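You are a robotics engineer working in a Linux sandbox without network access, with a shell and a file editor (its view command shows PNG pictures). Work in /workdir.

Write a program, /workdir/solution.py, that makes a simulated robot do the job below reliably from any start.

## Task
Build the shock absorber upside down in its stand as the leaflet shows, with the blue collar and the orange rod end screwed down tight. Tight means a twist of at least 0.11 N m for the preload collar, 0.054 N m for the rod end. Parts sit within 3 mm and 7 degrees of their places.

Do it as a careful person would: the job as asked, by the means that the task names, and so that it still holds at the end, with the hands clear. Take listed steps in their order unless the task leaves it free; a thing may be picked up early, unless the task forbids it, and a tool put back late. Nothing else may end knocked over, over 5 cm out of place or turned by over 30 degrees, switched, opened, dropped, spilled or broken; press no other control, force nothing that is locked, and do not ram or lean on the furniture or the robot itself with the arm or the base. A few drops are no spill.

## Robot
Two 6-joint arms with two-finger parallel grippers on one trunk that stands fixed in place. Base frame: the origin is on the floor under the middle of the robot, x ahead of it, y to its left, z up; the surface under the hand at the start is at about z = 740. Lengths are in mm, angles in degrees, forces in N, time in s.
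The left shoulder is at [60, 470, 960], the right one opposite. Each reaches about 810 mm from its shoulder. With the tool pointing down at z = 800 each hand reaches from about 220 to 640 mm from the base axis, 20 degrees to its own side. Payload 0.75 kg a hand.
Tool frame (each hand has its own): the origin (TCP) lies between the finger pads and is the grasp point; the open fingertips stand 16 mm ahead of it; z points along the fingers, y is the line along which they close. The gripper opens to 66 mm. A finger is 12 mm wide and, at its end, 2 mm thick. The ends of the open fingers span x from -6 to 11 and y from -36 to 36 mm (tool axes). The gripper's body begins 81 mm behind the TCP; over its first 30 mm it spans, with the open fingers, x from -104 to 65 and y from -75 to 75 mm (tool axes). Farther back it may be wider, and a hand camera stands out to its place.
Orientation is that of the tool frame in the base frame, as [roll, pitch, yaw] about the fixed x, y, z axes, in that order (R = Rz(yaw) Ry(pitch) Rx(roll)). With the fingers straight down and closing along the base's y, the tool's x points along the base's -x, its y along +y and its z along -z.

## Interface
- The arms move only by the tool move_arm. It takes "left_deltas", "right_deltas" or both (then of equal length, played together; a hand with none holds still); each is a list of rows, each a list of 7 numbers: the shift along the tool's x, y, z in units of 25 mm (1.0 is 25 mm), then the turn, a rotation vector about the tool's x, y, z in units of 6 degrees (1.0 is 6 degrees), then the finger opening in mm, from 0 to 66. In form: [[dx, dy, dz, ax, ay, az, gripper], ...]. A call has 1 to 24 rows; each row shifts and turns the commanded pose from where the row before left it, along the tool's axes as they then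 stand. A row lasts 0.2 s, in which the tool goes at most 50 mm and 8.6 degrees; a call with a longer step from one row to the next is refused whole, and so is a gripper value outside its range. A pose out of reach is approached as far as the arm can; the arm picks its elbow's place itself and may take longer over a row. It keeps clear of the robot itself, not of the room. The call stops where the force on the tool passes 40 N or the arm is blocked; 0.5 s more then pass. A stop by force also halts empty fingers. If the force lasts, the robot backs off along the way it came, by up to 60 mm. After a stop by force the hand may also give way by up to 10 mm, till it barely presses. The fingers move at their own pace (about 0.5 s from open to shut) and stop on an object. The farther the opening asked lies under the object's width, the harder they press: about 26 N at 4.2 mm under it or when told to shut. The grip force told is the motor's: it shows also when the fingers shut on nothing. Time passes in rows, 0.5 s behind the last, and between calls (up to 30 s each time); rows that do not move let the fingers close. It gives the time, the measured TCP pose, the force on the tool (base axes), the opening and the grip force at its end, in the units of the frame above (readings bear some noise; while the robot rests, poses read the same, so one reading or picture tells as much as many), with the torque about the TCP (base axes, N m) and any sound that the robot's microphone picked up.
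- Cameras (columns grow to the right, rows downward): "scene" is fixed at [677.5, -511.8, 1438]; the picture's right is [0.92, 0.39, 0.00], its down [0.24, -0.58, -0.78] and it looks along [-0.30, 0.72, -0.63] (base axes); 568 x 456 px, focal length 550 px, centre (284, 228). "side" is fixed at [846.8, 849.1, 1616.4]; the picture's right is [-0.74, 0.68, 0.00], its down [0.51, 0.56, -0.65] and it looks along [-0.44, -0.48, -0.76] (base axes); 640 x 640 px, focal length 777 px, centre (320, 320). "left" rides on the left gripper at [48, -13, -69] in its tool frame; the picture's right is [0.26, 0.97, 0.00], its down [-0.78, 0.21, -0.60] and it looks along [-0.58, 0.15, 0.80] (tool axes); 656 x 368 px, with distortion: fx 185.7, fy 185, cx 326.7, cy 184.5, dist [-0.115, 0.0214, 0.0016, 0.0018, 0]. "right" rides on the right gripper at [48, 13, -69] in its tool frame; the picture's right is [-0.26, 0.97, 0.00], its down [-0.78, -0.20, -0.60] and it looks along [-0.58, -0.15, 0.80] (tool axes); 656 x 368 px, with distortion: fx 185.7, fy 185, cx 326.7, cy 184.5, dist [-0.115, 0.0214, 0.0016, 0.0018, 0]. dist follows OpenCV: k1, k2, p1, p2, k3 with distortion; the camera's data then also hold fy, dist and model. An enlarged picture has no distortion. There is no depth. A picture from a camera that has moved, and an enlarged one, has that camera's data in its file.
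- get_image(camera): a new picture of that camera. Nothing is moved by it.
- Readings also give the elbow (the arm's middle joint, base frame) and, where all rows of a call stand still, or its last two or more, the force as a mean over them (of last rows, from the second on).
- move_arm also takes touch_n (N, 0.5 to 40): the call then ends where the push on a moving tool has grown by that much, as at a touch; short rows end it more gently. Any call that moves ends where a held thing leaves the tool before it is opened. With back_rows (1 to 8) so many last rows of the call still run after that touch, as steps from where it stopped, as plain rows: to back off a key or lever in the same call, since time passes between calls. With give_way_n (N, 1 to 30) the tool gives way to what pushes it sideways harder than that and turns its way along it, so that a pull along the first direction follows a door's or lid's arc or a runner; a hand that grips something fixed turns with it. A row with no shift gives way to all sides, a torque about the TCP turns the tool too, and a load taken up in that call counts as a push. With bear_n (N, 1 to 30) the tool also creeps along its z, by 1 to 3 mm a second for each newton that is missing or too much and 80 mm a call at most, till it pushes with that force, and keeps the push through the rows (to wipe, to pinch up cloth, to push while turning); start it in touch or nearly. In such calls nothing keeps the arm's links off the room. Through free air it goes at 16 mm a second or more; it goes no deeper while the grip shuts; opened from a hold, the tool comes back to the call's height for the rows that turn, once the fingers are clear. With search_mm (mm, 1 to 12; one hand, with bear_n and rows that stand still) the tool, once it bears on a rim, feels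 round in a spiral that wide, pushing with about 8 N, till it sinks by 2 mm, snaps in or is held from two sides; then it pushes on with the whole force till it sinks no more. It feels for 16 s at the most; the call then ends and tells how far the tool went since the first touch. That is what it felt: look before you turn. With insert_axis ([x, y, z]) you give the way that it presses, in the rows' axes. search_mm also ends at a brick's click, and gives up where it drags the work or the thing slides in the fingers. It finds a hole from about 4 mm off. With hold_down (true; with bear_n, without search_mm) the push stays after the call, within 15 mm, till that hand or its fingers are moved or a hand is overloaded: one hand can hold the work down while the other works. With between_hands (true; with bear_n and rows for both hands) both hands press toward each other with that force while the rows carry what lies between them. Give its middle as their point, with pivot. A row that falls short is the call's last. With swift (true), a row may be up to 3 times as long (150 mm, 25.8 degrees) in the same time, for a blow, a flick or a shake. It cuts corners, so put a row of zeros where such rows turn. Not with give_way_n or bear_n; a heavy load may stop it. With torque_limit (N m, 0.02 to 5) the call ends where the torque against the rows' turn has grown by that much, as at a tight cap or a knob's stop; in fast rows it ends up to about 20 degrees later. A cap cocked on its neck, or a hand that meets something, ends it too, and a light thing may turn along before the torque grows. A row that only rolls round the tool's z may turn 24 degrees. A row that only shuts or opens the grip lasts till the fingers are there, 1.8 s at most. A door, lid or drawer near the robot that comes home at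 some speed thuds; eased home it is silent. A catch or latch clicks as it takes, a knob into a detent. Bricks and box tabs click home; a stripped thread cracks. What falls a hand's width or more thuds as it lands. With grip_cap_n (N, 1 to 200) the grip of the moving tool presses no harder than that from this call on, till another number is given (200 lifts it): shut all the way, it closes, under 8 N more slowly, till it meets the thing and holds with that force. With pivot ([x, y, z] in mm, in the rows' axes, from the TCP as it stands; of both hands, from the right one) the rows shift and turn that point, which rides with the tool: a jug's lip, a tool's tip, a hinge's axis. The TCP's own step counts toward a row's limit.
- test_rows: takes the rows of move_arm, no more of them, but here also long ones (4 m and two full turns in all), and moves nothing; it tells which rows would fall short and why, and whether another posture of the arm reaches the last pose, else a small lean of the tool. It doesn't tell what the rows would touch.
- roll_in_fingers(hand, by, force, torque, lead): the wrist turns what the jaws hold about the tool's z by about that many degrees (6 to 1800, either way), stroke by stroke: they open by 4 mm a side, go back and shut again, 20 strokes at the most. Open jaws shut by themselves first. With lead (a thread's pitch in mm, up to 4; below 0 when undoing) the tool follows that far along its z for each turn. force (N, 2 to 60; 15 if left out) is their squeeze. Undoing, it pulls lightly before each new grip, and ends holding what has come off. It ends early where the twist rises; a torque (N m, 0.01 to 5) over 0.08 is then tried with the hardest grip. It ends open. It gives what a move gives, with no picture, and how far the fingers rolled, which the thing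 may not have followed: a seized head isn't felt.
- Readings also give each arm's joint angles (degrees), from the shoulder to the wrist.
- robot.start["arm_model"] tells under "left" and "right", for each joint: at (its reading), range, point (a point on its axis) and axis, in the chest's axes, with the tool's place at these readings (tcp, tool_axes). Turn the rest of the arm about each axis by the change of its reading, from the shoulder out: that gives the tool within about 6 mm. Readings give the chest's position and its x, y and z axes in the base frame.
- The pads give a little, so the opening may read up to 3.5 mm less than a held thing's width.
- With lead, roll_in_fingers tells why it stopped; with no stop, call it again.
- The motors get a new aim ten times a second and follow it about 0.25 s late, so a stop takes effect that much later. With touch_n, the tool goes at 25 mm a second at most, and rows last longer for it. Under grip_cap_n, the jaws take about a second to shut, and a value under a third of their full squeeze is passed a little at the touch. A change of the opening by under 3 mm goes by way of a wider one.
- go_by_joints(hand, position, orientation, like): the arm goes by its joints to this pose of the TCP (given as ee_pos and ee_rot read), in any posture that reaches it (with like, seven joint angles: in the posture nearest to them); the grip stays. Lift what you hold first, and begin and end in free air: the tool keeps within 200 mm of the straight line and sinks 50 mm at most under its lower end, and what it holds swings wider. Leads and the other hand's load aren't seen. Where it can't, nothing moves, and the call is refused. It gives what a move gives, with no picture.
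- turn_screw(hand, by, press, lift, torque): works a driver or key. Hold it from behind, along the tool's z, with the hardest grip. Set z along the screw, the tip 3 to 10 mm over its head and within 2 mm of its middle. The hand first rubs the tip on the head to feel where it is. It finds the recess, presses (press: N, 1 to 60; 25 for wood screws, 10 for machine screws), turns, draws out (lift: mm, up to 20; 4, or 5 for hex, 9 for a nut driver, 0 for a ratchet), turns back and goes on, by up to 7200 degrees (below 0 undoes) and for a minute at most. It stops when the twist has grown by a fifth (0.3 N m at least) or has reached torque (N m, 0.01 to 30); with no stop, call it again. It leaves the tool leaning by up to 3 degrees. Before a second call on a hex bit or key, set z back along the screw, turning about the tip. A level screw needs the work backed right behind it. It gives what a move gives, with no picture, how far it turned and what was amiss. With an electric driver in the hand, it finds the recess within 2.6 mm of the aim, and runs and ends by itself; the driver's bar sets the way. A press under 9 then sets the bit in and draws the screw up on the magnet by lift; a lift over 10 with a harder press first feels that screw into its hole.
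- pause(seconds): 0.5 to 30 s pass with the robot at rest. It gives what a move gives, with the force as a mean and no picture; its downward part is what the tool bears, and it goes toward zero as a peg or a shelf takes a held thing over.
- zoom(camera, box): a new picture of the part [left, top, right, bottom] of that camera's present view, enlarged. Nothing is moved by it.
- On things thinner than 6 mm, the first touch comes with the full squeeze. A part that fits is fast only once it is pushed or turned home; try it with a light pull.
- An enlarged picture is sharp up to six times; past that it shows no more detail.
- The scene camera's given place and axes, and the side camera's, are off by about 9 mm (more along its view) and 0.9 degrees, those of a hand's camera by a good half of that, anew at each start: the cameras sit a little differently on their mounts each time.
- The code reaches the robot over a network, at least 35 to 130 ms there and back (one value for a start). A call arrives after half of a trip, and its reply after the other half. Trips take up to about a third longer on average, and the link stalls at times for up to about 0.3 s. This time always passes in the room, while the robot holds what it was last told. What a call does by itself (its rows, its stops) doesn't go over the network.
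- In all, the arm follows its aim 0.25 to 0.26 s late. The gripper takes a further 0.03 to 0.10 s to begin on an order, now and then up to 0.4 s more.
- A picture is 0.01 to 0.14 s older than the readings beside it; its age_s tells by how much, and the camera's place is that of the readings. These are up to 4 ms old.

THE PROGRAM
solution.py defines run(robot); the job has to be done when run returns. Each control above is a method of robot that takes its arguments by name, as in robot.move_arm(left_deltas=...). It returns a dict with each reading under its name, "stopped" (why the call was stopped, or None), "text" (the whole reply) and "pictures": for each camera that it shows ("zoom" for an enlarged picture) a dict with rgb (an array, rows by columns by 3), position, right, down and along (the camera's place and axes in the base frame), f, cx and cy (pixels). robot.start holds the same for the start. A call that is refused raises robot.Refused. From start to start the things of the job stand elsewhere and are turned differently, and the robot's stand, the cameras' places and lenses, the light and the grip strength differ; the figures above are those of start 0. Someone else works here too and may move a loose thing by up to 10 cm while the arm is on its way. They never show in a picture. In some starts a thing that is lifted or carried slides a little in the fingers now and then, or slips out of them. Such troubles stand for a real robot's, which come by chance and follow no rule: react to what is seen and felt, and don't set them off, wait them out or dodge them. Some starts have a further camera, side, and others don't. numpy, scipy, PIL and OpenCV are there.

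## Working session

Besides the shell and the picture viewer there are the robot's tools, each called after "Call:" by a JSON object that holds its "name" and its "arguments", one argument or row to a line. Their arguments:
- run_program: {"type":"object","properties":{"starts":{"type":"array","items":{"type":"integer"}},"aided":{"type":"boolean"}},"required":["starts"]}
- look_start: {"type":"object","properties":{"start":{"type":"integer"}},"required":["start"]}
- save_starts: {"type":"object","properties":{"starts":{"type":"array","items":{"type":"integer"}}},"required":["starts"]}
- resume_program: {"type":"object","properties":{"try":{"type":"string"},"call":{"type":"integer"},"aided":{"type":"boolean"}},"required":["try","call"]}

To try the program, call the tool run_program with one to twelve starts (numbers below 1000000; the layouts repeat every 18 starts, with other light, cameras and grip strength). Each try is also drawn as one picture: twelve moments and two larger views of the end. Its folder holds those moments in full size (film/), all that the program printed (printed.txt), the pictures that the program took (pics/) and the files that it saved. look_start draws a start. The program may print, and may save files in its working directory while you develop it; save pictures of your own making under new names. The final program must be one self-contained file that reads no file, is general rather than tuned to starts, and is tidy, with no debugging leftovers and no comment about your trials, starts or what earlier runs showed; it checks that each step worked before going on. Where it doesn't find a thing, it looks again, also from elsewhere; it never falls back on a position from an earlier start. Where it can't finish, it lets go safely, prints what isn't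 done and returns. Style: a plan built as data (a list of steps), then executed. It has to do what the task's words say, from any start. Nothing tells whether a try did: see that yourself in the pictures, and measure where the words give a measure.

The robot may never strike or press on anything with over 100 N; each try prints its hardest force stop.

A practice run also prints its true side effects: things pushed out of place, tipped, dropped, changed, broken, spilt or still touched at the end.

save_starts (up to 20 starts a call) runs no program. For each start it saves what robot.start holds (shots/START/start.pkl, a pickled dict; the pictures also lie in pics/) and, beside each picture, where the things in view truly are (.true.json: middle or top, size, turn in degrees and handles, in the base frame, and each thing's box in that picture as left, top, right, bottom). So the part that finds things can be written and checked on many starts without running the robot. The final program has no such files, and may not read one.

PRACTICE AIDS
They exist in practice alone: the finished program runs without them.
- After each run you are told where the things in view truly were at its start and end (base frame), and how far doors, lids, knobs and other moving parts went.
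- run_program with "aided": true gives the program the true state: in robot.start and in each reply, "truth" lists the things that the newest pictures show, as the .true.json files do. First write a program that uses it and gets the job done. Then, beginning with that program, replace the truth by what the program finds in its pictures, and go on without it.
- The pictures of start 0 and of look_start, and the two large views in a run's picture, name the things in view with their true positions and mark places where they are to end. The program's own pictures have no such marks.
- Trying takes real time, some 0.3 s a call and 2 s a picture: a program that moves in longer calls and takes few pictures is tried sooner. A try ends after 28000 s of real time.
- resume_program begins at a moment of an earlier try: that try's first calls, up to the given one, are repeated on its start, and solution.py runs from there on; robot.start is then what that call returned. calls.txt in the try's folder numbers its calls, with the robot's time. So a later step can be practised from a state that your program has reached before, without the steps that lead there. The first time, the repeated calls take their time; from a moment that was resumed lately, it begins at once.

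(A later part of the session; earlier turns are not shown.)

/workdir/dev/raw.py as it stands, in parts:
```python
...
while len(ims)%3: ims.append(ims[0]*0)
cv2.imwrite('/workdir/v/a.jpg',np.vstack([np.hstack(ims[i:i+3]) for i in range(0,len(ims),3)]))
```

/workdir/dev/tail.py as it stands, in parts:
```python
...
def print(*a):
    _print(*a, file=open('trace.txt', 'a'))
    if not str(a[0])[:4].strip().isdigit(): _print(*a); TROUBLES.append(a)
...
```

Call:
{"name": "run_program", "arguments": {
  "starts": [195,196,197,198,199,200,201,202,203,204,205,206]
}}

```text
start 195: the program ran to its end; ended at 1119 s after 714 calls; force stops 0; side effects: none; picture: runs/037_start195/film.png
truly, at the start (base frame, mm): shock stand middle [413.0, 109.0, 755.0], turned 108.0 degrees; shock body middle [477.0, -79.0, 804.0], turned -87.0 degrees; bump stop middle [318.0, -102.0, 745.0], turned -12.0 degrees; coil spring middle [519.0, 1.0, 772.0], turned 133.0 degrees; spring seat middle [343.0, -189.0, 746.0], turned 42.0 degrees; preload collar middle [302.0, -8.0, 744.0], turned 153.0 degrees; rod end middle [370.0, -2.0, 753.0], turned -114.0 degrees; shock parts holder middle [448.0, -131.0, 751.0], turned -87.0 degrees; throttle lever middle [590.0, -171.0, 796.0], slid to -0.0 (shut -22.0, open 22.0); spare hood middle [611.0, 100.0, 744.0], turned -77.0 degrees; transmitter power switch middle [578.0, -208.0, 780.0], turned to -12.0 degrees (shut -12.0, open 12.0); spare tailgate middle [593.0, 264.0, 745.0], turned -101.0 degrees; lamp board jig middle [585.0, -60.0, 749.0], turned -90.0 degrees; steering wheel middle [596.0, -255.0, 789.0], turned to -0.0 degrees (shut -35.0, open 35.0); transmitter battery middle [613.0, -205.0, 786.0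], turned -86.0 degrees; leaflet middle [386.0, 517.0, 873.0], turned -92.0 degrees
truly, at the end (base frame, mm): shock stand middle [415.0, 108.0, 755.0], turned 104.0 degrees; shock body middle [416.0, 107.0, 813.0], turned -79.0 degrees; bump stop middle [416.0, 108.0, 832.0], turned 22.0 degrees; coil spring middle [415.0, 107.0, 821.0], turned 105.0 degrees; spring seat middle [416.0, 108.0, 855.0], turned 30.0 degrees; preload collar middle [416.0, 107.0, 785.0], turned 77.0 degrees; rod end middle [416.0, 107.0, 875.0], turned -1.0 degrees; leaflet middle [386.0, 517.0, 873.0], turned -92.0 degrees; temperature dial middle [462.0, -552.0, 816.0], turned to 0.0 degrees (shut 0.0, open 240.0); soldering station switch middle [444.0, -504.0, 762.0], turned to -12.0 degrees (shut -12.0, open 12.0); sandpaper sheet middle [383.0, -546.0, 741.0], its own corners [[406.0, -494.0, 740.0], [327.0, -536.0, 740.0], [360.0, -598.0, 740.0], [439.0, -556.0, 740.0]], 100% lying open; soldering station middle [567.0, -550.0, 794.0], turned -90.0 degrees; iron cord middle [534.0, -425.0, 748.0]; left front truck wheel middle [304.0, -706.0, 793.0], turned to 0.0 degrees (shut 0.0, open 360.0); steering wheel middle [596.0, -255.0, 789.0], turned to -0.0 degrees (shut -35.0, open 35.0)
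truly, parts that move: throttle lever slides from -22 (shut) to 22 (open) mm: -0 at the start, -0 to -0 on the way, -0 at the end; transmitter power switch turns from -12 (shut) to 12 (open) degrees: -12 at the start, -12 to -12 on the way, -12 at the end; steering wheel turns from -35 (shut) to 35 (open) degrees: -0 at the start, -0 to -0 on the way, -0 at the end; temperature dial turns from 0 (shut) to 240 (open) degrees: 0 at the start, 0 to 0 on the way, 0 at the end; soldering station switch turns from -12 (shut) to 12 (open) degrees: -12 at the start, -12 to -12 on the way, -12 at the end; left front truck wheel turns from 0 (shut) to 360 (open) degrees: 0 at the start, 0 to 0 on the way, 0 at the end
put the shock body into the stand: the shock body is not where it was
The shock absorber is built.

start 196: the program ran to its end; ended at 1173 s after 736 calls; force stops 0; side effects: none; picture: runs/037_start196/film.png
truly, at the start (base frame, mm): shock stand middle [381.0, 127.0, 755.0], turned 166.0 degrees; shock body middle [471.0, 0.0, 804.0], turned -86.0 degrees; bump stop middle [362.0, -57.0, 745.0], turned -129.0 degrees; coil spring middle [494.0, -101.0, 778.0], turned 42.0 degrees; spring seat middle [475.0, -198.0, 746.0], turned 152.0 degrees; preload collar middle [491.0, -285.0, 744.0], turned 36.0 degrees; rod end middle [335.0, -170.0, 753.0], turned -102.0 degrees; shock parts holder middle [443.0, -52.0, 751.0], turned -86.0 degrees; lamp board jig middle [585.0, -10.0, 749.0], turned -90.0 degrees; spare hood middle [611.0, 150.0, 744.0], turned -77.0 degrees; throttle lever middle [590.0, -121.0, 796.0], slid to -0.0 (shut -22.0, open 22.0); spare tailgate middle [593.0, 314.0, 745.0], turned -101.0 degrees; leaflet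 middle [386.0, 475.0, 873.0], turned -92.0 degrees; print support scrap middle [658.0, 17.0, 747.0], turned -60.0 degrees; transmitter power switch middle [578.0, -158.0, 780.0], turned to -12.0 degrees (shut -12.0, open 12.0); steering wheel middle [596.0, -205.0, 789.0], turned to -0.0 degrees (shut -35.0, open 35.0)
truly, at the end (base frame, mm): shock stand middle [382.0, 126.0, 755.0], turned 157.0 degrees; shock body middle [382.0, 126.0, 813.0], turned -26.0 degrees; bump stop middle [382.0, 127.0, 832.0], turned -165.0 degrees; coil spring middle [382.0, 127.0, 821.0], turned 52.0 degrees; spring seat middle [382.0, 127.0, 855.0], turned 138.0 degrees; preload collar middle [382.0, 126.0, 785.0], turned -34.0 degrees; rod end middle [382.0, 126.0, 875.0], turned -9.0 degrees; leaflet middle [386.0, 475.0, 873.0], turned -92.0 degrees; temperature dial middle [462.0, -502.0, 816.0], turned to 0.0 degrees (shut 0.0, open 240.0); soldering station switch middle [444.0, -454.0, 762.0], turned to -12.0 degrees (shut -12.0, open 12.0); sandpaper sheet middle [383.0, -496.0, 741.0], its own corners [[406.0, -444.0, 740.0], [327.0, -486.0, 740.0], [360.0, -548.0, 740.0], [439.0, -506.0, 740.0]], 100% lying open; soldering station middle [567.0, -500.0, 794.0], turned -90.0 degrees; left front truck wheel middle [304.0, -656.0, 793.0], turned to 0.0 degrees (shut 0.0, open 360.0); iron cord middle [534.0, -375.0, 748.0]
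truly, parts that move: throttle lever slides from -22 (shut) to 22 (open) mm: -0 at the start, -0 to -0 on the way, -0 at the end; transmitter power switch turns from -12 (shut) to 12 (open) degrees: -12 at the start, -12 to -12 on the way, -12 at the end; steering wheel turns from -35 (shut) to 35 (open) degrees: -0 at the start, -0 to -0 on the way, -0 at the end; temperature dial turns from 0 (shut) to 240 (open) degrees: 0 at the start, 0 to 0 on the way, 0 at the end; soldering station switch turns from -12 (shut) to 12 (open) degrees: -12 at the start, -12 to -12 on the way, -12 at the end; left front truck wheel turns from 0 (shut) to 360 (open) degrees: 0 at the start, 0 to 0 on the way, 0 at the end
The shock absorber is built.

start 197: the program ran to its end; ended at 1002 s after 712 calls; force stops 0; side effects: none; picture: runs/037_start197/film.png
truly, at the start (base frame, mm): shock stand middle [346.0, 226.0, 755.0], turned -167.0 degrees; shock body middle [366.0, -10.0, 804.0], turned -83.0 degrees; bump stop middle [239.0, 42.0, 745.0], turned 61.0 degrees; coil spring middle [270.0, -205.0, 772.0], turned -144.0 degrees; spring seat middle [323.0, 75.0, 746.0], turned 89.0 degrees; preload collar middle [232.0, -50.0, 744.0], turned -9.0 degrees; rod end middle [398.0, 92.0, 753.0], turned -134.0 degrees; leaflet middle [286.0, 510.0, 873.0], turned -91.0 degrees; shock parts holder middle [341.0, -64.0, 751.0], turned -83.0 degrees; spare tailgate middle [493.0, 314.0, 745.0], turned -101.0 degrees; roof hatch middle [493.0, 463.0, 744.0], turned -73.0 degrees; throttle lever middle [490.0, -121.0, 796.0], slid to -0.0 (shut -22.0, open 22.0); lamp board jig middle [485.0, -10.0, 749.0], turned -90.0 degrees; transmitter power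 switch middle [478.0, -158.0, 780.0], turned to -12.0 degrees (shut -12.0, open 12.0); nylon mount block middle [478.0, 572.0, 753.0], turned -109.0 degrees; paint cup middle [600.0, 455.0, 771.0], turned -90.0 degrees
truly, at the end (base frame, mm): shock stand middle [367.0, 198.0, 755.0], turned -178.0 degrees; shock body middle [367.0, 198.0, 813.0], turned -1.0 degrees; bump stop middle [367.0, 198.0, 832.0], turned 28.0 degrees; coil spring middle [367.0, 198.0, 821.0], turned -25.0 degrees; spring seat middle [367.0, 198.0, 855.0], turned 82.0 degrees; preload collar middle [367.0, 198.0, 785.0], turned 96.0 degrees; rod end middle [367.0, 198.0, 875.0], turned -30.0 degrees; leaflet middle [286.0, 510.0, 873.0], turned -91.0 degrees; temperature dial middle [362.0, -502.0, 816.0], turned to 0.0 degrees (shut 0.0, open 240.0); left tow shackle middle [272.0, -560.0, 827.0], turned to 0.0 degrees (shut 0.0, open 100.0); right tow shackle middle [328.0, -560.0, 827.0], turned to 0.0 degrees (shut 0.0, open 100.0); soldering station middle [467.0, -500.0, 794.0], turned -90.0 degrees; sandpaper sheet middle [283.0, -496.0, 741.0], its own corners [[306.0, -444.0, 740.0], [227.0, -486.0, 740.0], [260.0, -548.0, 740.0], [339.0, -506.0, 740.0]], 100% lying open; iron cord middle [434.0, -375.0, 748.0]; soldering iron middle [552.0, -315.0, 788.0], turned -90.0 degrees; steering wheel middle [496.0, -205.0, 789.0], turned to -0.0 degrees (shut -35.0, open 35.0)
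truly, parts that move: throttle lever slides from -22 (shut) to 22 (open) mm: -0 at the start, -0 to -0 on the way, -0 at the end; transmitter power switch turns from -12 (shut) to 12 (open) degrees: -12 at the start, -12 to -12 on the way, -12 at the end; steering wheel turns from -35 (shut) to 35 (open) degrees: -0 at the start, -0 to -0 on the way, -0 at the end; temperature dial turns from 0 (shut) to 240 (open) degrees: 0 at the start, 0 to 0 on the way, 0 at the end; right tow shackle turns from 0 (shut) to 100 (open) degrees: 0 at the start, 0 to 0 on the way, 0 at the end; left tow shackle turns from 0 (shut) to 100 (open) degrees: 0 at the start, 0 to 0 on the way, 0 at the end; left steering knuckle turns from -14 (shut) to 14 (open) degrees: 0 at the start, 0 to 0 on the way, 0 at the end
The shock absorber is built.

start 198: the program ran to its end; ended at 1059 s after 676 calls; force stops 0; side effects: none; picture: runs/037_start198/film.png
truly, at the start (base frame, mm): shock stand middle [352.0, 237.0, 755.0], turned 163.0 degrees; shock body middle [413.0, 45.0, 804.0], turned -90.0 degrees; bump stop middle [320.0, -178.0, 745.0], turned -29.0 degrees; coil spring middle [398.0, 115.0, 772.0], turned -135.0 degrees; spring seat middle [316.0, 12.0, 749.0], turned -116.0 degrees; preload collar middle [299.0, 150.0, 744.0], turned 94.0 degrees; rod end middle [458.0, -77.0, 753.0], turned 86.0 degrees; shock parts holder middle [381.0, -5.0, 751.0], turned -90.0 degrees; throttle lever middle [540.0, -71.0, 796.0], slid to -0.0 (shut -22.0, open 22.0); transmitter power switch middle [528.0, -108.0, 780.0], turned to -12.0 degrees (shut -12.0, open 12.0); steering wheel middle [546.0, -155.0, 789.0], turned to -0.0 degrees (shut -35.0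, open 35.0); transmitter battery middle [563.0, -105.0, 786.0], turned -86.0 degrees; radio transmitter middle [557.0, -114.0, 788.0], turned -86.0 degrees; spare hood middle [561.0, 200.0, 744.0], turned -77.0 degrees; spare tailgate middle [543.0, 364.0, 745.0], turned -101.0 degrees; lamp board jig middle [535.0, 40.0, 749.0], turned -90.0 degrees
truly, at the end (base frame, mm): shock stand middle [351.0, 238.0, 755.0], turned 156.0 degrees; shock body middle [351.0, 238.0, 813.0], turned -27.0 degrees; bump stop middle [351.0, 238.0, 832.0], turned 104.0 degrees; coil spring middle [351.0, 238.0, 821.0], turned -131.0 degrees; spring seat middle [351.0, 238.0, 855.0], turned -175.0 degrees; preload collar middle [351.0, 238.0, 785.0], turned 108.0 degrees; rod end middle [351.0, 238.0, 875.0], turned -176.0 degrees; temperature dial middle [412.0, -452.0, 816.0], turned to 0.0 degrees (shut 0.0, open 240.0); leaflet middle [343.0, 601.0, 873.0], turned -89.0 degrees; soldering station middle [517.0, -450.0, 794.0], turned -90.0 degrees; sandpaper sheet middle [333.0, -446.0, 741.0], its own corners [[356.0, -394.0, 740.0], [277.0, -436.0, 740.0], [310.0, -498.0, 740.0], [389.0, -456.0, 740.0]], 100% lying open; left front truck wheel middle [254.0, -606.0, 793.0], turned to 0.0 degrees (shut 0.0, open 360.0); iron cord middle [484.0, -325.0, 748.0]; right front truck wheel middle [446.0, -606.0, 793.0], turned to 0.0 degrees (shut 0.0, open 360.0); spare tailgate middle [543.0, 364.0, 745.0], turned -101.0 degrees; soldering iron middle [602.0, -265.0, 788.0], turned -90.0 degrees
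truly, parts that move: throttle lever slides from -22 (shut) to 22 (open) mm: -0 at the start, -0 to -0 on the way, -0 at the end; transmitter power switch turns from -12 (shut) to 12 (open) degrees: -12 at the start, -12 to -12 on the way, -12 at the end; steering wheel turns from -35 (shut) to 35 (open) degrees: -0 at the start, -0 to -0 on the way, -0 at the end; temperature dial turns from 0 (shut) to 240 (open) degrees: 0 at the start, 0 to 0 on the way, 0 at the end; left tow shackle turns from 0 (shut) to 100 (open) degrees: 0 at the start, 0 to 0 on the way, 0 at the end; right tow shackle turns from 0 (shut) to 100 (open) degrees: 0 at the start, 0 to 0 on the way, 0 at the end; left steering knuckle turns from -14 (shut) to 14 (open) degrees: 0 at the start, 0 to 0 on the way, 0 at the end; left front truck wheel turns from 0 (shut) to 360 (open) degrees: 0 at the start, 0 to 0 on the way, 0 at the end
put the bump stop on: the bump stop is not where it was
The shock absorber is built.

start 199: the program ran to its end; ended at 1150 s after 749 calls; force stops 0; side effects: none; picture: runs/037_start199/film.png
truly, at the start (base frame, mm): shock stand middle [459.0, 65.0, 755.0], turned 167.0 degrees; shock body middle [491.0, -60.0, 804.0], turned -93.0 degrees; bump stop middle [413.0, 170.0, 745.0], turned -108.0 degrees; coil spring middle [371.0, -17.0, 753.0], turned -98.0 degrees; spring seat middle [342.0, -277.0, 746.0], turned 93.0 degrees; preload collar middle [326.0, 4.0, 744.0], turned 166.0 degrees; rod end middle [430.0, -110.0, 759.0], turned -109.0 degrees; throttle lever middle [590.0, -171.0, 796.0], slid to -0.0 (shut -22.0, open 22.0); transmitter power switch middle [578.0, -208.0, 780.0], turned to -12.0 degrees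 (shut -12.0, open 12.0); shock parts holder middle [456.0, -108.0, 751.0], turned -93.0 degrees; steering wheel middle [596.0, -255.0, 789.0], turned to -0.0 degrees (shut -35.0, open 35.0); transmitter battery middle [613.0, -205.0, 786.0], turned -86.0 degrees; radio transmitter middle [607.0, -214.0, 788.0], turned -86.0 degrees; soldering iron middle [652.0, -365.0, 788.0], turned -90.0 degrees; lamp board jig middle [585.0, -60.0, 749.0], turned -90.0 degrees; iron cord middle [534.0, -425.0, 748.0]
truly, at the end (base frame, mm): shock stand middle [460.0, 65.0, 755.0], turned 163.0 degrees; shock body middle [460.0, 65.0, 813.0], turned -21.0 degrees; bump stop middle [460.0, 65.0, 832.0], turned 130.0 degrees; coil spring middle [460.0, 66.0, 821.0], turned -71.0 degrees; spring seat middle [460.0, 66.0, 855.0], turned 87.0 degrees; preload collar middle [460.0, 65.0, 785.0], turned 174.0 degrees; rod end middle [460.0, 65.0, 875.0], turned 54.0 degrees; leaflet middle [421.0, 516.0, 873.0], turned -89.0 degrees; left tow shackle middle [372.0, -610.0, 827.0], turned to 0.0 degrees (shut 0.0, open 100.0); temperature dial middle [462.0, -552.0, 816.0], turned to 0.0 degrees (shut 0.0, open 240.0); soldering station switch middle [444.0, -504.0, 762.0], turned to -12.0 degrees (shut -12.0, open 12.0); sandpaper sheet middle [383.0, -546.0, 741.0], its own corners [[406.0, -494.0, 740.0], [327.0, -536.0, 740.0], [360.0, -598.0, 740.0], [439.0, -556.0, 740.0]], 100% lying open; soldering station middle [567.0, -550.0, 794.0], turned -90.0 degrees; iron cord middle [534.0, -425.0, 748.0]; left front truck wheel middle [304.0, -706.0, 793.0], turned to 0.0 degrees (shut 0.0, open 360.0); steering wheel middle [596.0, -255.0, 789.0], turned to -0.0 degrees (shut -35.0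, open 35.0)
truly, parts that move: throttle lever slides from -22 (shut) to 22 (open) mm: -0 at the start, -0 to -0 on the way, -0 at the end; transmitter power switch turns from -12 (shut) to 12 (open) degrees: -12 at the start, -12 to -12 on the way, -12 at the end; steering wheel turns from -35 (shut) to 35 (open) degrees: -0 at the start, -0 to -0 on the way, -0 at the end; temperature dial turns from 0 (shut) to 240 (open) degrees: 0 at the start, 0 to 0 on the way, 0 at the end; left tow shackle turns from 0 (shut) to 100 (open) degrees: 0 at the start, 0 to 0 on the way, 0 at the end; right tow shackle turns from 0 (shut) to 100 (open) degrees: 0 at the start, 0 to 0 on the way, 0 at the end; soldering station switch turns from -12 (shut) to 12 (open) degrees: -12 at the start, -12 to -12 on the way, -12 at the end; left front truck wheel turns from 0 (shut) to 360 (open) degrees: 0 at the start, 0 to 0 on the way, 0 at the end
The shock absorber is built.

start 200: the program ran to its end; ended at 1234 s after 761 calls; force stops 0; side effects: none; picture: runs/037_start200/film.png
truly, at the start (base frame, mm): shock stand middle [482.0, 187.0, 755.0], turned -66.0 degrees; shock body middle [512.0, 31.0, 804.0], turned -94.0 degrees; bump stop middle [449.0, -140.0, 745.0], turned 140.0 degrees; coil spring middle [370.0, 1.0, 772.0], turned -21.0 degrees; spring seat middle [519.0, -194.0, 746.0], turned 39.0 degrees; preload collar middle [534.0, -58.0, 750.0], turned -67.0 degrees; rod end middle [384.0, -66.0, 753.0], turned 83.0 degrees; shock parts holder middle [476.0, -16.0, 751.0], turned -94.0 degrees; transmitter power switch middle [628.0, -158.0, 780.0], turned to -12.0 degrees (shut -12.0, open 12.0); throttle lever middle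 [640.0, -121.0, 796.0], slid to -0.0 (shut -22.0, open 22.0); steering wheel middle [646.0, -205.0, 789.0], turned to -0.0 degrees (shut -35.0, open 35.0); transmitter battery middle [663.0, -155.0, 786.0], turned -86.0 degrees; radio transmitter middle [657.0, -164.0, 788.0], turned -86.0 degrees; lamp board jig middle [635.0, -10.0, 749.0], turned -90.0 degrees; leaflet middle [442.0, 505.0, 873.0], turned -90.0 degrees; soldering station switch middle [494.0, -454.0, 762.0], turned to -12.0 degrees (shut -12.0, open 12.0)
truly, at the end (base frame, mm): shock stand middle [483.0, 187.0, 755.0], turned -69.0 degrees; shock body middle [483.0, 187.0, 813.0], turned -72.0 degrees; bump stop middle [483.0, 187.0, 832.0], turned 11.0 degrees; coil spring middle [483.0, 188.0, 821.0], turned -58.0 degrees; spring seat middle [483.0, 187.0, 855.0], turned 106.0 degrees; preload collar middle [483.0, 187.0, 785.0], turned 153.0 degrees; rod end middle [483.0, 187.0, 875.0], turned -10.0 degrees; leaflet middle [442.0, 505.0, 873.0], turned -90.0 degrees; left tow shackle middle [422.0, -560.0, 827.0], turned to 0.0 degrees (shut 0.0, open 100.0); right tow shackle middle [478.0, -560.0, 827.0], turned to 0.0 degrees (shut 0.0, open 100.0); temperature dial middle [512.0, -502.0, 816.0], turned to 0.0 degrees (shut 0.0, open 240.0); soldering station switch middle [494.0, -454.0, 762.0], turned to -12.0 degrees (shut -12.0, open 12.0); sandpaper sheet middle [433.0, -496.0, 741.0], its own corners [[456.0, -444.0, 740.0], [377.0, -486.0, 740.0], [410.0, -548.0, 740.0], [489.0, -506.0, 740.0]], 100% lying open; tie rod middle [438.0, -623.0, 806.0], slid to 0.0 (shut -8.0, open 8.0); left front truck wheel middle [354.0, -656.0, 793.0], turned to 0.0 degrees (shut 0.0, open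 360.0); soldering station middle [617.0, -499.0, 794.0], turned -90.0 degrees
truly, parts that move: transmitter power switch turns from -12 (shut) to 12 (open) degrees: -12 at the start, -12 to -12 on the way, -12 at the end; throttle lever slides from -22 (shut) to 22 (open) mm: -0 at the start, -0 to -0 on the way, -0 at the end; steering wheel turns from -35 (shut) to 35 (open) degrees: -0 at the start, -0 to -0 on the way, -0 at the end; soldering station switch turns from -12 (shut) to 12 (open) degrees: -12 at the start, -12 to -12 on the way, -12 at the end; left tow shackle turns from 0 (shut) to 100 (open) degrees: 0 at the start, 0 to 0 on the way, 0 at the end; temperature dial turns from 0 (shut) to 240 (open) degrees: 0 at the start, 0 to 0 on the way, 0 at the end; right tow shackle turns from 0 (shut) to 100 (open) degrees: 0 at the start, 0 to 0 on the way, 0 at the end; tie rod slides from -8 (shut) to 8 (open) mm: 0 at the start, 0 to 0 on the way, 0 at the end
The shock absorber is built.

start 201: the program ran to its end; ended at 1066 s after 683 calls; force stops 0; side effects: none; picture: runs/037_start201/film.png
truly, at the start (base frame, mm): shock stand middle [375.0, 115.0, 755.0], turned 62.0 degrees; shock body middle [389.0, -75.0, 804.0], turned -80.0 degrees; bump stop middle [462.0, -5.0, 745.0], turned 61.0 degrees; coil spring middle [388.0, 14.0, 772.0], turned 71.0 degrees; spring seat middle [469.0, -85.0, 746.0], turned 104.0 degrees; preload collar middle [312.0, -207.0, 748.0], turned 169.0 degrees; rod end middle [252.0, 11.0, 753.0], turned 57.0 degrees; shock parts holder middle [366.0, -130.0, 751.0], turned -80.0 degrees; throttle lever middle [540.0, -221.0, 796.0], slid to -0.0 (shut -22.0, open 22.0);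 spare tailgate middle [543.0, 214.0, 745.0], turned -101.0 degrees; lamp board jig middle [535.0, -110.0, 749.0], turned -90.0 degrees; leaflet middle [360.0, 445.0, 873.0], turned -89.0 degrees; transmitter power switch middle [528.0, -258.0, 780.0], turned to -12.0 degrees (shut -12.0, open 12.0); spare hood middle [561.0, 50.0, 744.0], turned -77.0 degrees; transmitter battery middle [563.0, -255.0, 786.0], turned -86.0 degrees; radio transmitter middle [557.0, -264.0, 788.0], turned -86.0 degrees
truly, at the end (base frame, mm): shock stand middle [380.0, 110.0, 755.0], turned 61.0 degrees; shock body middle [380.0, 110.0, 813.0], turned 58.0 degrees; bump stop middle [380.0, 110.0, 832.0], turned -163.0 degrees; coil spring middle [380.0, 111.0, 821.0], turned 79.0 degrees; spring seat middle [380.0, 111.0, 855.0], turned 134.0 degrees; preload collar middle [380.0, 110.0, 785.0], turned 102.0 degrees; rod end middle [380.0, 110.0, 875.0], turned -179.0 degrees; leaflet middle [360.0, 445.0, 873.0], turned -89.0 degrees; temperature dial middle [412.0, -602.0, 816.0], turned to 0.0 degrees (shut 0.0, open 240.0); left tow shackle middle [322.0, -660.0, 827.0], turned to 0.0 degrees (shut 0.0, open 100.0); right tow shackle middle [378.0, -660.0, 827.0], turned to 0.0 degrees (shut 0.0, open 100.0); soldering station middle [517.0, -600.0, 794.0], turned -90.0 degrees; steering wheel middle [546.0, -305.0, 789.0], turned to -0.0 degrees (shut -35.0, open 35.0); iron cord middle [484.0, -475.0, 748.0]; transmitter power switch middle [528.0, -258.0, 780.0], turned to -12.0 degrees (shut -12.0, open 12.0); sandpaper sheet middle [333.0, -596.0, 741.0], its own corners [[356.0, -544.0, 740.0], [277.0, -586.0, 740.0], [310.0, -648.0, 740.0], [389.0, -606.0, 740.0]],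 100% lying open
truly, parts that move: throttle lever slides from -22 (shut) to 22 (open) mm: -0 at the start, -0 to -0 on the way, -0 at the end; transmitter power switch turns from -12 (shut) to 12 (open) degrees: -12 at the start, -12 to -12 on the way, -12 at the end; steering wheel turns from -35 (shut) to 35 (open) degrees: -0 at the start, -0 to -0 on the way, -0 at the end; temperature dial turns from 0 (shut) to 240 (open) degrees: 0 at the start, 0 to 0 on the way, 0 at the end; left tow shackle turns from 0 (shut) to 100 (open) degrees: 0 at the start, 0 to 0 on the way, 0 at the end; right tow shackle turns from 0 (shut) to 100 (open) degrees: 0 at the start, 0 to 0 on the way, 0 at the end
The shock absorber is built.

start 202: the program ran to its end; ended at 1500 s after 946 calls; force stops 0; side effects: none; picture: runs/037_start202/film.png
truly, at the start (base frame, mm): shock stand middle [447.0, 132.0, 755.0], turned 74.0 degrees; shock body middle [487.0, -41.0, 804.0], turned -93.0 degrees; bump stop middle [454.0, -255.0, 745.0], turned 82.0 degrees; coil spring middle [326.0, -37.0, 772.0], turned 96.0 degrees; spring seat middle [340.0, 133.0, 746.0], turned 23.0 degrees; preload collar middle [529.0, 40.0, 744.0], turned 99.0 degrees; rod end middle [294.0, -116.0, 753.0], turned 100.0 degrees; shock parts holder middle [452.0, -89.0, 751.0], turned -93.0 degrees; leaflet middle [423.0, 438.0, 873.0], turned -90.0 degrees; throttle lever middle [590.0, -171.0, 796.0], slid to -0.0 (shut -22.0, open 22.0); transmitter power switch middle [578.0, -208.0, 780.0], turned to -12.0 degrees (shut -12.0, open 12.0); steering wheel middle [596.0, -255.0, 789.0], turned to -0.0 degrees (shut -35.0, open 35.0); transmitter battery middle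 [613.0, -205.0, 786.0], turned -86.0 degrees; radio transmitter middle [607.0, -214.0, 788.0], turned -86.0 degrees; lamp board jig middle [585.0, -60.0, 749.0], turned -90.0 degrees; spare tailgate middle [593.0, 264.0, 745.0], turned -101.0 degrees
truly, at the end (base frame, mm): shock stand middle [463.0, 102.0, 755.0], turned 67.0 degrees; shock body middle [463.0, 102.0, 813.0], turned 64.0 degrees; bump stop middle [463.0, 101.0, 832.0], turned -7.0 degrees; coil spring middle [463.0, 102.0, 821.0], turned 95.0 degrees; spring seat middle [463.0, 102.0, 855.0], turned -11.0 degrees; preload collar middle [463.0, 102.0, 785.0], turned -48.0 degrees; rod end middle [463.0, 102.0, 875.0], turned -130.0 degrees; leaflet middle [423.0, 438.0, 873.0], turned -90.0 degrees; left tow shackle middle [372.0, -610.0, 827.0], turned to 0.0 degrees (shut 0.0, open 100.0); temperature dial middle [462.0, -552.0, 816.0], turned to 0.0 degrees (shut 0.0, open 240.0); soldering station switch middle [444.0, -504.0, 762.0], turned to -12.0 degrees (shut -12.0, open 12.0); sandpaper sheet middle [383.0, -546.0, 741.0], its own corners [[406.0, -494.0, 740.0], [327.0, -536.0, 740.0], [360.0, -598.0, 740.0], [439.0, -556.0, 740.0]], 100% lying open; soldering station middle [567.0, -550.0, 794.0], turned -90.0 degrees; iron cord middle [534.0, -425.0, 748.0]; left front truck wheel middle [304.0, -706.0, 793.0], turned to 0.0 degrees (shut 0.0, open 360.0)
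truly, parts that move: throttle lever slides from -22 (shut) to 22 (open) mm: -0 at the start, -0 to 0.1 on the way, 0 at the end; transmitter power switch turns from -12 (shut) to 12 (open) degrees: -12 at the start, -12 to -12 on the way, -12 at the end; steering wheel turns from -35 (shut) to 35 (open) degrees: -0 at the start, -0.3 to -0 on the way, -0 at the end; left tow shackle turns from 0 (shut) to 100 (open) degrees: 0 at the start, 0 to 0 on the way, 0 at the end; soldering station switch turns from -12 (shut) to 12 (open) degrees: -12 at the start, -12 to -12 on the way, -12 at the end; left front truck wheel turns from 0 (shut) to 360 (open) degrees: 0 at the start, 0 to 0 on the way, 0 at the end; temperature dial turns from 0 (shut) to 240 (open) degrees: 0 at the start, 0 to 0 on the way, 0 at the end
put the shock body into the stand: the left arm was stopped: stopped in row 8 (left hand): the held thing left the tool; the commanded pose is now the measured one
put the shock body into the stand: the fingers do not get down to the shock body
put the shock body into the stand: the fingers do not get down to the shock body
put the shock body into the stand: the fingers missed the shock body
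The shock absorber is built.

start 203: the program ran to its end; ended at 641 s after 261 calls; force stops 0; side effects: none; picture: runs/037_start203/film.png
truly, at the start (base frame, mm): shock stand middle [487.0, 139.0, 755.0], turned -93.0 degrees; shock body middle [539.0, -13.0, 804.0], turned -92.0 degrees; bump stop middle [394.0, 109.0, 745.0], turned 109.0 degrees; coil spring middle [366.0, 7.0, 772.0], turned 95.0 degrees; spring seat middle [443.0, 19.0, 749.0], turned -59.0 degrees; preload collar middle [500.0, -139.0, 750.0], turned -133.0 degrees; rod end middle [350.0, 46.0, 753.0], turned 44.0 degrees; leaflet middle [447.0, 486.0, 873.0], turned -87.0 degrees; spare tailgate middle [643.0, 314.0, 745.0], turned -101.0 degrees; roof hatch middle [643.0, 463.0, 744.0], turned -73.0 degrees; nylon mount block middle [628.0, 572.0, 753.0], turned -109.0 degrees; shock parts holder middle [505.0, -62.0, 751.0], turned -92.0 degrees; spare hood middle [661.0, 150.0, 744.0], turned -77.0 degrees; paint cup middle [750.0, 455.0, 771.0], turned -90.0 degrees; sponge middle [770.0, 240.0, 756.0]; mixing cup middle [750.0, 545.0, 771.0], turned -90.0 degrees
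truly, at the end (base frame, mm): shock stand middle [487.0, 139.0, 755.0], turned -93.0 degrees; shock body middle [487.0, 139.0, 813.0], turned -94.0 degrees; bump stop middle [394.0, 109.0, 745.0], turned 109.0 degrees; coil spring middle [366.0, 7.0, 772.0], turned 95.0 degrees; spring seat middle [443.0, 19.0, 749.0], turned -59.0 degrees; preload collar middle [500.0, -139.0, 750.0], turned -133.0 degrees; rod end middle [350.0, 46.0, 753.0], turned 44.0 degrees; leaflet middle [447.0, 486.0, 873.0], turned -87.0 degrees; temperature dial middle [512.0, -502.0, 816.0], turned to 0.0 degrees (shut 0.0, open 240.0); soldering station switch middle [494.0, -454.0, 762.0], turned to -12.0 degrees (shut -12.0, open 12.0); sandpaper sheet middle [433.0, -496.0, 741.0], its own corners [[456.0, -444.0, 740.0], [377.0, -486.0, 740.0], [410.0, -548.0, 740.0], [489.0, -506.0, 740.0]], 100% lying open; left front truck wheel middle [354.0, -656.0, 793.0], turned to 0.0 degrees (shut 0.0, open 360.0); soldering station middle [617.0, -500.0, 794.0], turned -90.0 degrees
truly, parts that move: soldering station switch turns from -12 (shut) to 12 (open) degrees: -12 at the start, -12 to -12 on the way, -12 at the end; steering wheel turns from -35 (shut) to 35 (open) degrees: -0 at the start, -0 to -0 on the way, -0 at the end; left front truck wheel turns from 0 (shut) to 360 (open) degrees: 0 at the start, 0 to 0 on the way, 0 at the end; throttle lever slides from -22 (shut) to 22 (open) mm: -0 at the start, -0 to -0 on the way, -0 at the end; transmitter power switch turns from -12 (shut) to 12 (open) degrees: -12 at the start, -12 to -12 on the way, -12 at the end; left tow shackle turns from 0 (shut) to 100 (open) degrees: 0 at the start, 0 to 0 on the way, 0 at the end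; temperature dial turns from 0 (shut) to 240 (open) degrees: 0 at the start, 0 to 0 on the way, 0 at the end
put the preload collar on: the preload collar has moved
put the preload collar on: the preload collar has moved
put the preload collar on: the preload collar has moved
put the preload collar on: the preload collar has moved
put the preload collar on: the preload collar has moved
put the preload collar on: the preload collar has moved
put the preload collar on: the preload collar has moved
put the preload collar on: the preload collar has moved
Not done: put the preload collar on; screw the preload collar tight; put the bump stop on; put the coil spring on; put the spring seat on; put the rod end on; screw the rod end tight; look the finished shock over; take the hands clear

start 204: the program ran to its end; ended at 920 s after 649 calls; force stops 0; side effects: none; picture: runs/037_start204/film.png
truly, at the start (base frame, mm): shock stand middle [393.0, 208.0, 755.0], turned -80.0 degrees; shock body middle [451.0, 72.0, 804.0], turned -97.0 degrees; bump stop middle [375.0, 115.0, 751.0], turned -138.0 degrees; coil spring middle [506.0, 15.0, 772.0], turned -143.0 degrees; spring seat middle [478.0, 239.0, 746.0], turned -177.0 degrees; preload collar middle [308.0, 38.0, 744.0], turned 108.0 degrees; rod end middle [511.0, -25.0, 753.0], turned 23.0 degrees; shock parts holder middle [413.0, 27.0, 751.0], turned -97.0 degrees; throttle lever middle [590.0, -21.0, 796.0], slid to -0.0 (shut -22.0, open 22.0); transmitter power switch middle [578.0, -58.0, 780.0], turned to -12.0 degrees (shut -12.0, open 12.0); leaflet middle [404.0, 542.0, 873.0], turned -95.0 degrees; steering wheel middle [596.0, -105.0, 789.0], turned to -0.0 degrees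 (shut -35.0, open 35.0); transmitter battery middle [613.0, -55.0, 786.0], turned -86.0 degrees; radio transmitter middle [607.0, -64.0, 788.0], turned -86.0 degrees; lamp board jig middle [585.0, 90.0, 749.0], turned -90.0 degrees; iron cord middle [534.0, -275.0, 748.0]
truly, at the end (base frame, mm): shock stand middle [392.0, 209.0, 755.0], turned -84.0 degrees; shock body middle [392.0, 209.0, 813.0], turned -87.0 degrees; bump stop middle [392.0, 208.0, 832.0], turned -108.0 degrees; coil spring middle [392.0, 208.0, 821.0], turned -110.0 degrees; spring seat middle [392.0, 208.0, 855.0], turned -159.0 degrees; preload collar middle [392.0, 209.0, 785.0], turned 78.0 degrees; rod end middle [392.0, 209.0, 875.0], turned -175.0 degrees; temperature dial middle [462.0, -402.0, 816.0], turned to 0.0 degrees (shut 0.0, open 240.0); leaflet middle [404.0, 542.0, 873.0], turned -95.0 degrees; left front truck wheel middle [304.0, -556.0, 793.0], turned to 0.0 degrees (shut 0.0, open 360.0); soldering station switch middle [444.0, -354.0, 762.0], turned to -12.0 degrees (shut -12.0, open 12.0); sandpaper sheet middle [383.0, -396.0, 741.0], its own corners [[406.0, -344.0, 740.0], [327.0, -386.0, 740.0], [360.0, -448.0, 740.0], [439.0, -406.0, 740.0]], 100% lying open; soldering station middle [567.0, -399.0, 794.0], turned -90.0 degrees; right front truck wheel middle [496.0, -556.0, 793.0], turned to 0.0 degrees (shut 0.0, open 360.0); model truck middle [400.0, -709.0, 834.0], turned -90.0 degrees; truck body shell middle [400.0, -733.0, 892.0], turned -90.0 degrees
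truly, parts that move: throttle lever slides from -22 (shut) to 22 (open) mm: -0 at the start, -0 to -0 on the way, -0 at the end; transmitter power switch turns from -12 (shut) to 12 (open) degrees: -12 at the start, -12 to -12 on the way, -12 at the end; steering wheel turns from -35 (shut) to 35 (open) degrees: -0 at the start, -0 to -0 on the way, -0 at the end; temperature dial turns from 0 (shut) to 240 (open) degrees: 0 at the start, 0 to 0 on the way, 0 at the end; left tow shackle turns from 0 (shut) to 100 (open) degrees: 0 at the start, 0 to 0 on the way, 0 at the end; soldering station switch turns from -12 (shut) to 12 (open) degrees: -12 at the start, -12 to -12 on the way, -12 at the end; right tow shackle turns from 0 (shut) to 100 (open) degrees: 0 at the start, 0 to 0 on the way, 0 at the end; left steering knuckle turns from -14 (shut) to 14 (open) degrees: 0 at the start, 0 to 0 on the way, 0 at the end
The shock absorber is built.

start 205: the program ran to its end; ended at 1045 s after 671 calls; force stops 0; side effects: none; picture: runs/037_start205/film.png
truly, at the start (base frame, mm): shock stand middle [467.0, 225.0, 755.0], turned 9.0 degrees; shock body middle [462.0, 42.0, 804.0], turned -90.0 degrees; bump stop middle [502.0, -26.0, 745.0], turned 53.0 degrees; coil spring middle [324.0, 85.0, 772.0], turned 108.0 degrees; spring seat middle [380.0, -72.0, 752.0], turned 132.0 degrees; preload collar middle [438.0, 129.0, 744.0], turned 80.0 degrees; rod end middle [329.0, -8.0, 753.0], turned -117.0 degrees; shock parts holder middle [430.0, -8.0, 751.0], turned -90.0 degrees; throttle lever middle [590.0, -71.0, 796.0], slid to -0.0 (shut -22.0, open 22.0); transmitter power switch middle [578.0, -108.0, 780.0], turned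 to -12.0 degrees (shut -12.0, open 12.0); steering wheel middle [596.0, -155.0, 789.0], turned to -0.0 degrees (shut -35.0, open 35.0); transmitter battery middle [613.0, -105.0, 786.0], turned -86.0 degrees; radio transmitter middle [607.0, -114.0, 788.0], turned -86.0 degrees; leaflet middle [414.0, 582.0, 873.0], turned -93.0 degrees; spare hood middle [611.0, 201.0, 744.0], turned -77.0 degrees; spare tailgate middle [593.0, 364.0, 745.0], turned -101.0 degrees
truly, at the end (base frame, mm): shock stand middle [467.0, 226.0, 755.0], turned 6.0 degrees; shock body middle [467.0, 226.0, 813.0], turned 3.0 degrees; bump stop middle [467.0, 225.0, 832.0], turned -180.0 degrees; coil spring middle [467.0, 226.0, 821.0], turned 141.0 degrees; spring seat middle [467.0, 226.0, 855.0], turned 116.0 degrees; preload collar middle [467.0, 226.0, 785.0], turned 99.0 degrees; rod end middle [467.0, 226.0, 875.0], turned 20.0 degrees; left tow shackle middle [372.0, -510.0, 827.0], turned to 0.0 degrees (shut 0.0, open 100.0); right tow shackle middle [428.0, -510.0, 827.0], turned to 0.0 degrees (shut 0.0, open 100.0); temperature dial middle [462.0, -452.0, 816.0], turned to 0.0 degrees (shut 0.0, open 240.0); tie rod middle [388.0, -573.0, 806.0], slid to 0.0 (shut -8.0, open 8.0); leaflet middle [414.0, 582.0, 873.0], turned -93.0 degrees; soldering station switch middle [444.0, -404.0, 762.0], turned to -12.0 degrees (shut -12.0, open 12.0); sandpaper sheet middle [383.0, -446.0, 741.0], its own corners [[406.0, -394.0, 740.0], [327.0, -436.0, 740.0], [360.0, -498.0, 740.0], [439.0, -456.0, 740.0]], 100% lying open; left steering knuckle middle [330.0, -603.0, 795.0], turned to 0.0 degrees (shut -14.0, open 14.0); left front truck wheel middle [304.0, -606.0, 793.0], turned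 to 0.0 degrees (shut 0.0, open 360.0)
truly, parts that move: throttle lever slides from -22 (shut) to 22 (open) mm: -0 at the start, -0 to -0 on the way, -0 at the end; transmitter power switch turns from -12 (shut) to 12 (open) degrees: -12 at the start, -12 to -12 on the way, -12 at the end; steering wheel turns from -35 (shut) to 35 (open) degrees: -0 at the start, -0 to -0 on the way, -0 at the end; temperature dial turns from 0 (shut) to 240 (open) degrees: 0 at the start, 0 to 0 on the way, 0 at the end; left tow shackle turns from 0 (shut) to 100 (open) degrees: 0 at the start, 0 to 0 on the way, 0 at the end; right tow shackle turns from 0 (shut) to 100 (open) degrees: 0 at the start, 0 to 0 on the way, 0 at the end; soldering station switch turns from -12 (shut) to 12 (open) degrees: -12 at the start, -12 to -12 on the way, -12 at the end; tie rod slides from -8 (shut) to 8 (open) mm: 0 at the start, 0 to 0 on the way, 0 at the end
put the coil spring on: the coil spring has slipped from the fingers
The shock absorber is built.

start 206: the program ran to its end; ended at 1513 s after 887 calls; force stops 0; side effects: none; picture: runs/037_start206/film.png
truly, at the start (base frame, mm): shock stand middle [436.0, 225.0, 755.0], turned -62.0 degrees; shock body middle [471.0, -16.0, 804.0], turned -90.0 degrees; bump stop middle [452.0, 33.0, 746.0], turned -2.0 degrees; coil spring middle [502.0, 88.0, 772.0], turned 104.0 degrees; spring seat middle [323.0, -188.0, 746.0], turned -121.0 degrees; preload collar middle [468.0, -276.0, 744.0], turned -143.0 degrees; rod end middle [360.0, -82.0, 753.0], turned -108.0 degrees; shock parts holder middle [439.0, -66.0, 751.0], turned -90.0 degrees; throttle lever middle [590.0, -121.0, 796.0], slid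 to -0.0 (shut -22.0, open 22.0); transmitter power switch middle [578.0, -158.0, 780.0], turned to -12.0 degrees (shut -12.0, open 12.0); steering wheel middle [596.0, -205.0, 789.0], turned to -0.0 degrees (shut -35.0, open 35.0); transmitter battery middle [613.0, -155.0, 786.0], turned -86.0 degrees; spare tailgate middle [593.0, 314.0, 745.0], turned -101.0 degrees; radio transmitter middle [607.0, -164.0, 788.0], turned -86.0 degrees; spare hood middle [611.0, 150.0, 744.0], turned -77.0 degrees; lamp board jig middle [585.0, -10.0, 749.0], turned -90.0 degrees
truly, at the end (base frame, mm): shock stand middle [435.0, 225.0, 755.0], turned -65.0 degrees; shock body middle [435.0, 225.0, 813.0], turned 111.0 degrees; bump stop middle [436.0, 225.0, 832.0], turned 58.0 degrees; coil spring middle [435.0, 225.0, 821.0], turned 113.0 degrees; spring seat middle [436.0, 225.0, 855.0], turned -166.0 degrees; preload collar middle [435.0, 225.0, 785.0], turned 166.0 degrees; rod end middle [435.0, 225.0, 875.0], turned 8.0 degrees; temperature dial middle [462.0, -502.0, 816.0], turned to 0.0 degrees (shut 0.0, open 240.0); leaflet middle [408.0, 565.0, 873.0], turned -93.0 degrees; sandpaper sheet middle [383.0, -496.0, 741.0], its own corners [[406.0, -444.0, 740.0], [327.0, -486.0, 740.0], [360.0, -548.0, 740.0], [439.0, -506.0, 740.0]], 100% lying open; soldering station middle [567.0, -500.0, 794.0], turned -90.0 degrees; left front truck wheel middle [304.0, -656.0, 793.0], turned to 0.0 degrees (shut 0.0, open 360.0); iron cord middle [534.0, -375.0, 748.0]
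truly, parts that move: throttle lever slides from -22 (shut) to 22 (open) mm: -0 at the start, -0 to -0 on the way, -0 at the end; transmitter power switch turns from -12 (shut) to 12 (open) degrees: -12 at the start, -12 to -12 on the way, -12 at the end; steering wheel turns from -35 (shut) to 35 (open) degrees: -0 at the start, -0 to -0 on the way, -0 at the end; temperature dial turns from 0 (shut) to 240 (open) degrees: 0 at the start, 0 to 0 on the way, 0 at the end; left tow shackle turns from 0 (shut) to 100 (open) degrees: 0 at the start, 0 to 0 on the way, 0 at the end; right tow shackle turns from 0 (shut) to 100 (open) degrees: 0 at the start, 0 to 0 on the way, 0 at the end; left front truck wheel turns from 0 (shut) to 360 (open) degrees: 0 at the start, 0 to 0 on the way, 0 at the end; soldering station switch turns from -12 (shut) to 12 (open) degrees: -12 at the start, -12 to -12 on the way, -12 at the end
put the shock body into the stand: the shock body has slipped from the fingers
The shock absorber is built.
```

```bash
cd /workdir; ls runs/037_start203; ls runs/037_start203/pics | wc -l; ls runs/037_start203/pics | tail -30; cat dev/rp.py dev/r1.py; tail -32 runs/037_start203/calls.txt | cut -c1-120
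```

```text
calls.txt
film
film.png
pics
printed.txt
solution.py
194
247_zoom.json
247_zoom.png
258_zoom.json
258_zoom.png
259_zoom.json
259_zoom.png
262_zoom.json
262_zoom.png
266_zoom.json
266_zoom.png
269_zoom.json
269_zoom.png
270_zoom.json
270_zoom.png
273_zoom.json
273_zoom.png
277_zoom.json
277_zoom.png
284_zoom.json
284_zoom.png
285_zoom.json
285_zoom.png
289_zoom.json
289_zoom.png
292_zoom.json
292_zoom.png
296_zoom.json
296_zoom.png
297_zoom.json
297_zoom.png
# replay of an unaided run's pictures: calibrate + survey, gives a Job
from lib import *
import json,re
class RP:
    Refused=KeyboardInterrupt
    def __init__(s,run):
        s.start=pickle.load(open(f"/workdir/shots/{run.split('start')[1]}/start.pkl",'rb'))
        s.files=sorted(glob.glob(f'/workdir/runs/{run}/pics/*_zoom.json'),key=lambda f:int(os.path.basename(f).split('_')[0]));s.i=0;s.f0=json.load(open(s.files[0]))['f']
        s.calls=[int(l.split()[0]) for l in open(f'/workdir/runs/{run}/calls.txt') if 'zoom' in l]
    def pic(s,i):
        p=json.load(open(s.files[i]));p['rgb']=cv2.imread(s.files[i][:-4]+'png')[...,::-1];return p
    def at(s,call): s.i=s.calls.index(call)
    def zoom(s,camera,box):
        F={WIDE:270.,TILES[0]:318.8,TILES[1]:321.8,(207,90,447,230):455.6};F={k:v*s.f0/455.6 for k,v in F.items()};f=lambda:json.load(open(s.files[s.i]))['f']
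        if tuple(box) in F:
            while abs(f()-F[tuple(box)])>3: s.i+=1
        elif min(abs(f()-v) for v in F.values())<2: s.i-=1
        p=s.pic(s.i);s.i+=1;a=s.J.arms[camera=='right'];a.reading=a.linkage.angles(camera_pose(p)@inverse(a.told_mount));s.last=p;return {'pictures':{'zoom':p}}
def _grip(s,o): s.opening=o;s.gap=o
def _travel(s,a,g): a.gap=a.opening;o=s.arms[a is s.arms[0]];o.reading=o.linkage.angles(lookout(o,*PARKED,height=1090))
def prepare(run):
    r=RP(run);J=r.J=Job(r);Arm.grip=_grip;Job.travel=_travel;f=f'/workdir/runs/{run}/rp.pkl'
    if not os.path.exists(f):
        J.calibrate();J.survey();B=J.bench
        pickle.dump(([(a.mount,a.offsets) for a in J.arms],{k.name:p for k,p in B.places.items()},B.room,B.clutter,r.i),open(f,'wb'))
    A,P,J.bench.room,J.bench.clutter,r.i=pickle.load(open(f,'rb'))
    for a,(m,o) in zip(J.arms,A): a.mount,a.offsets=m,o
    J.places.update({KINDS[n]:p for n,p in P.items()});J.bench.builder=J.arms[0]
    return r,J,J.bench
if __name__=='__main__':
    r,J,B=prepare(sys.argv[1]);print(r.calls[r.i],[a.offsets for a in J.arms])
    for k,p in B.places.items(): print(k.name,k.middle(p),yaw_of(p))
from rp import *
r=RP(sys.argv[1]);J=r.J=Job(r);print(len(r.files),len(r.calls))
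a=J.arms[0]
for i in eval(sys.argv[2]):
    p=json.load(open(r.files[i]));T=camera_pose(p)@inverse(a.told_mount);print(i,r.calls[i],os.path.basename(r.files[i]),origin(T).round(),round(angle_between(axis_of(T),-Z)),round(yaw_of(T)),p['f'])
230 532.9 s move_arm
231 534.2 s move_arm
232 534.3 s zoom
233 534.5 s zoom
234 538.3 s move_arm
235 553.7 s move_arm
236 553.8 s zoom
237 570.9 s move_arm
238 572.4 s move_arm
239 572.5 s zoom
240 575.7 s move_arm
241 576.8 s move_arm
242 578.4 s move_arm
243 579.8 s move_arm
244 581.2 s move_arm
245 582.6 s move_arm
246 582.7 s zoom
247 582.8 s zoom
248 586.7 s move_arm
249 602.6 s move_arm
250 602.6 s zoom
251 619.1 s move_arm
252 620.6 s move_arm
253 620.7 s zoom
254 623.8 s move_arm
255 625.2 s move_arm
256 626.4 s move_arm
257 626.5 s zoom
258 626.6 s zoom
259 630.5 s move_arm
260 635.9 s move_arm
261 640.7 s move_arm
```

Call:
{"name": "save_starts", "arguments": {
  "starts": [203,202,195,198]
}}

```text
shots/203: start.pkl, pics/000_scene.true.json, pics/000_right.true.json, pics/000_left.true.json, pics/000_side.true.json
shots/202: start.pkl, pics/000_scene.true.json, pics/000_right.true.json, pics/000_left.true.json, pics/000_side.true.json
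shots/195: start.pkl, pics/000_scene.true.json, pics/000_right.true.json, pics/000_left.true.json, pics/000_side.true.json
shots/198: start.pkl, pics/000_scene.true.json, pics/000_right.true.json, pics/000_left.true.json, pics/000_side.true.json
```

```bash
cd /workdir/dev; cat > up.py <<'E'
# montage of an unaided run's pictures: up.py RUN index-list
import sys,glob,os,cv2,numpy as np
F=sorted(glob.glob(f'/workdir/runs/{sys.argv[1]}/pics/*_zoom.png'),key=lambda f:int(os.path.basename(f).split('_')[0]));ims=[]
for i in eval(sys.argv[2]):
    im=cv2.resize(cv2.imread(F[i]),(520,292),interpolation=cv2.INTER_AREA);cv2.putText(im,str(i%len(F)),(5,20),0,.6,(0,255,0),2);ims.append(im)
while len(ims)%3: ims.append(ims[0]*0)
cv2.imwrite('/workdir/v/a.jpg',np.vstack([np.hstack(ims[i:i+3]) for i in range(0,len(ims),3)]));print(len(F))
E
python up.py 037_start203 "range(-6,0)"
```

```text
93
```

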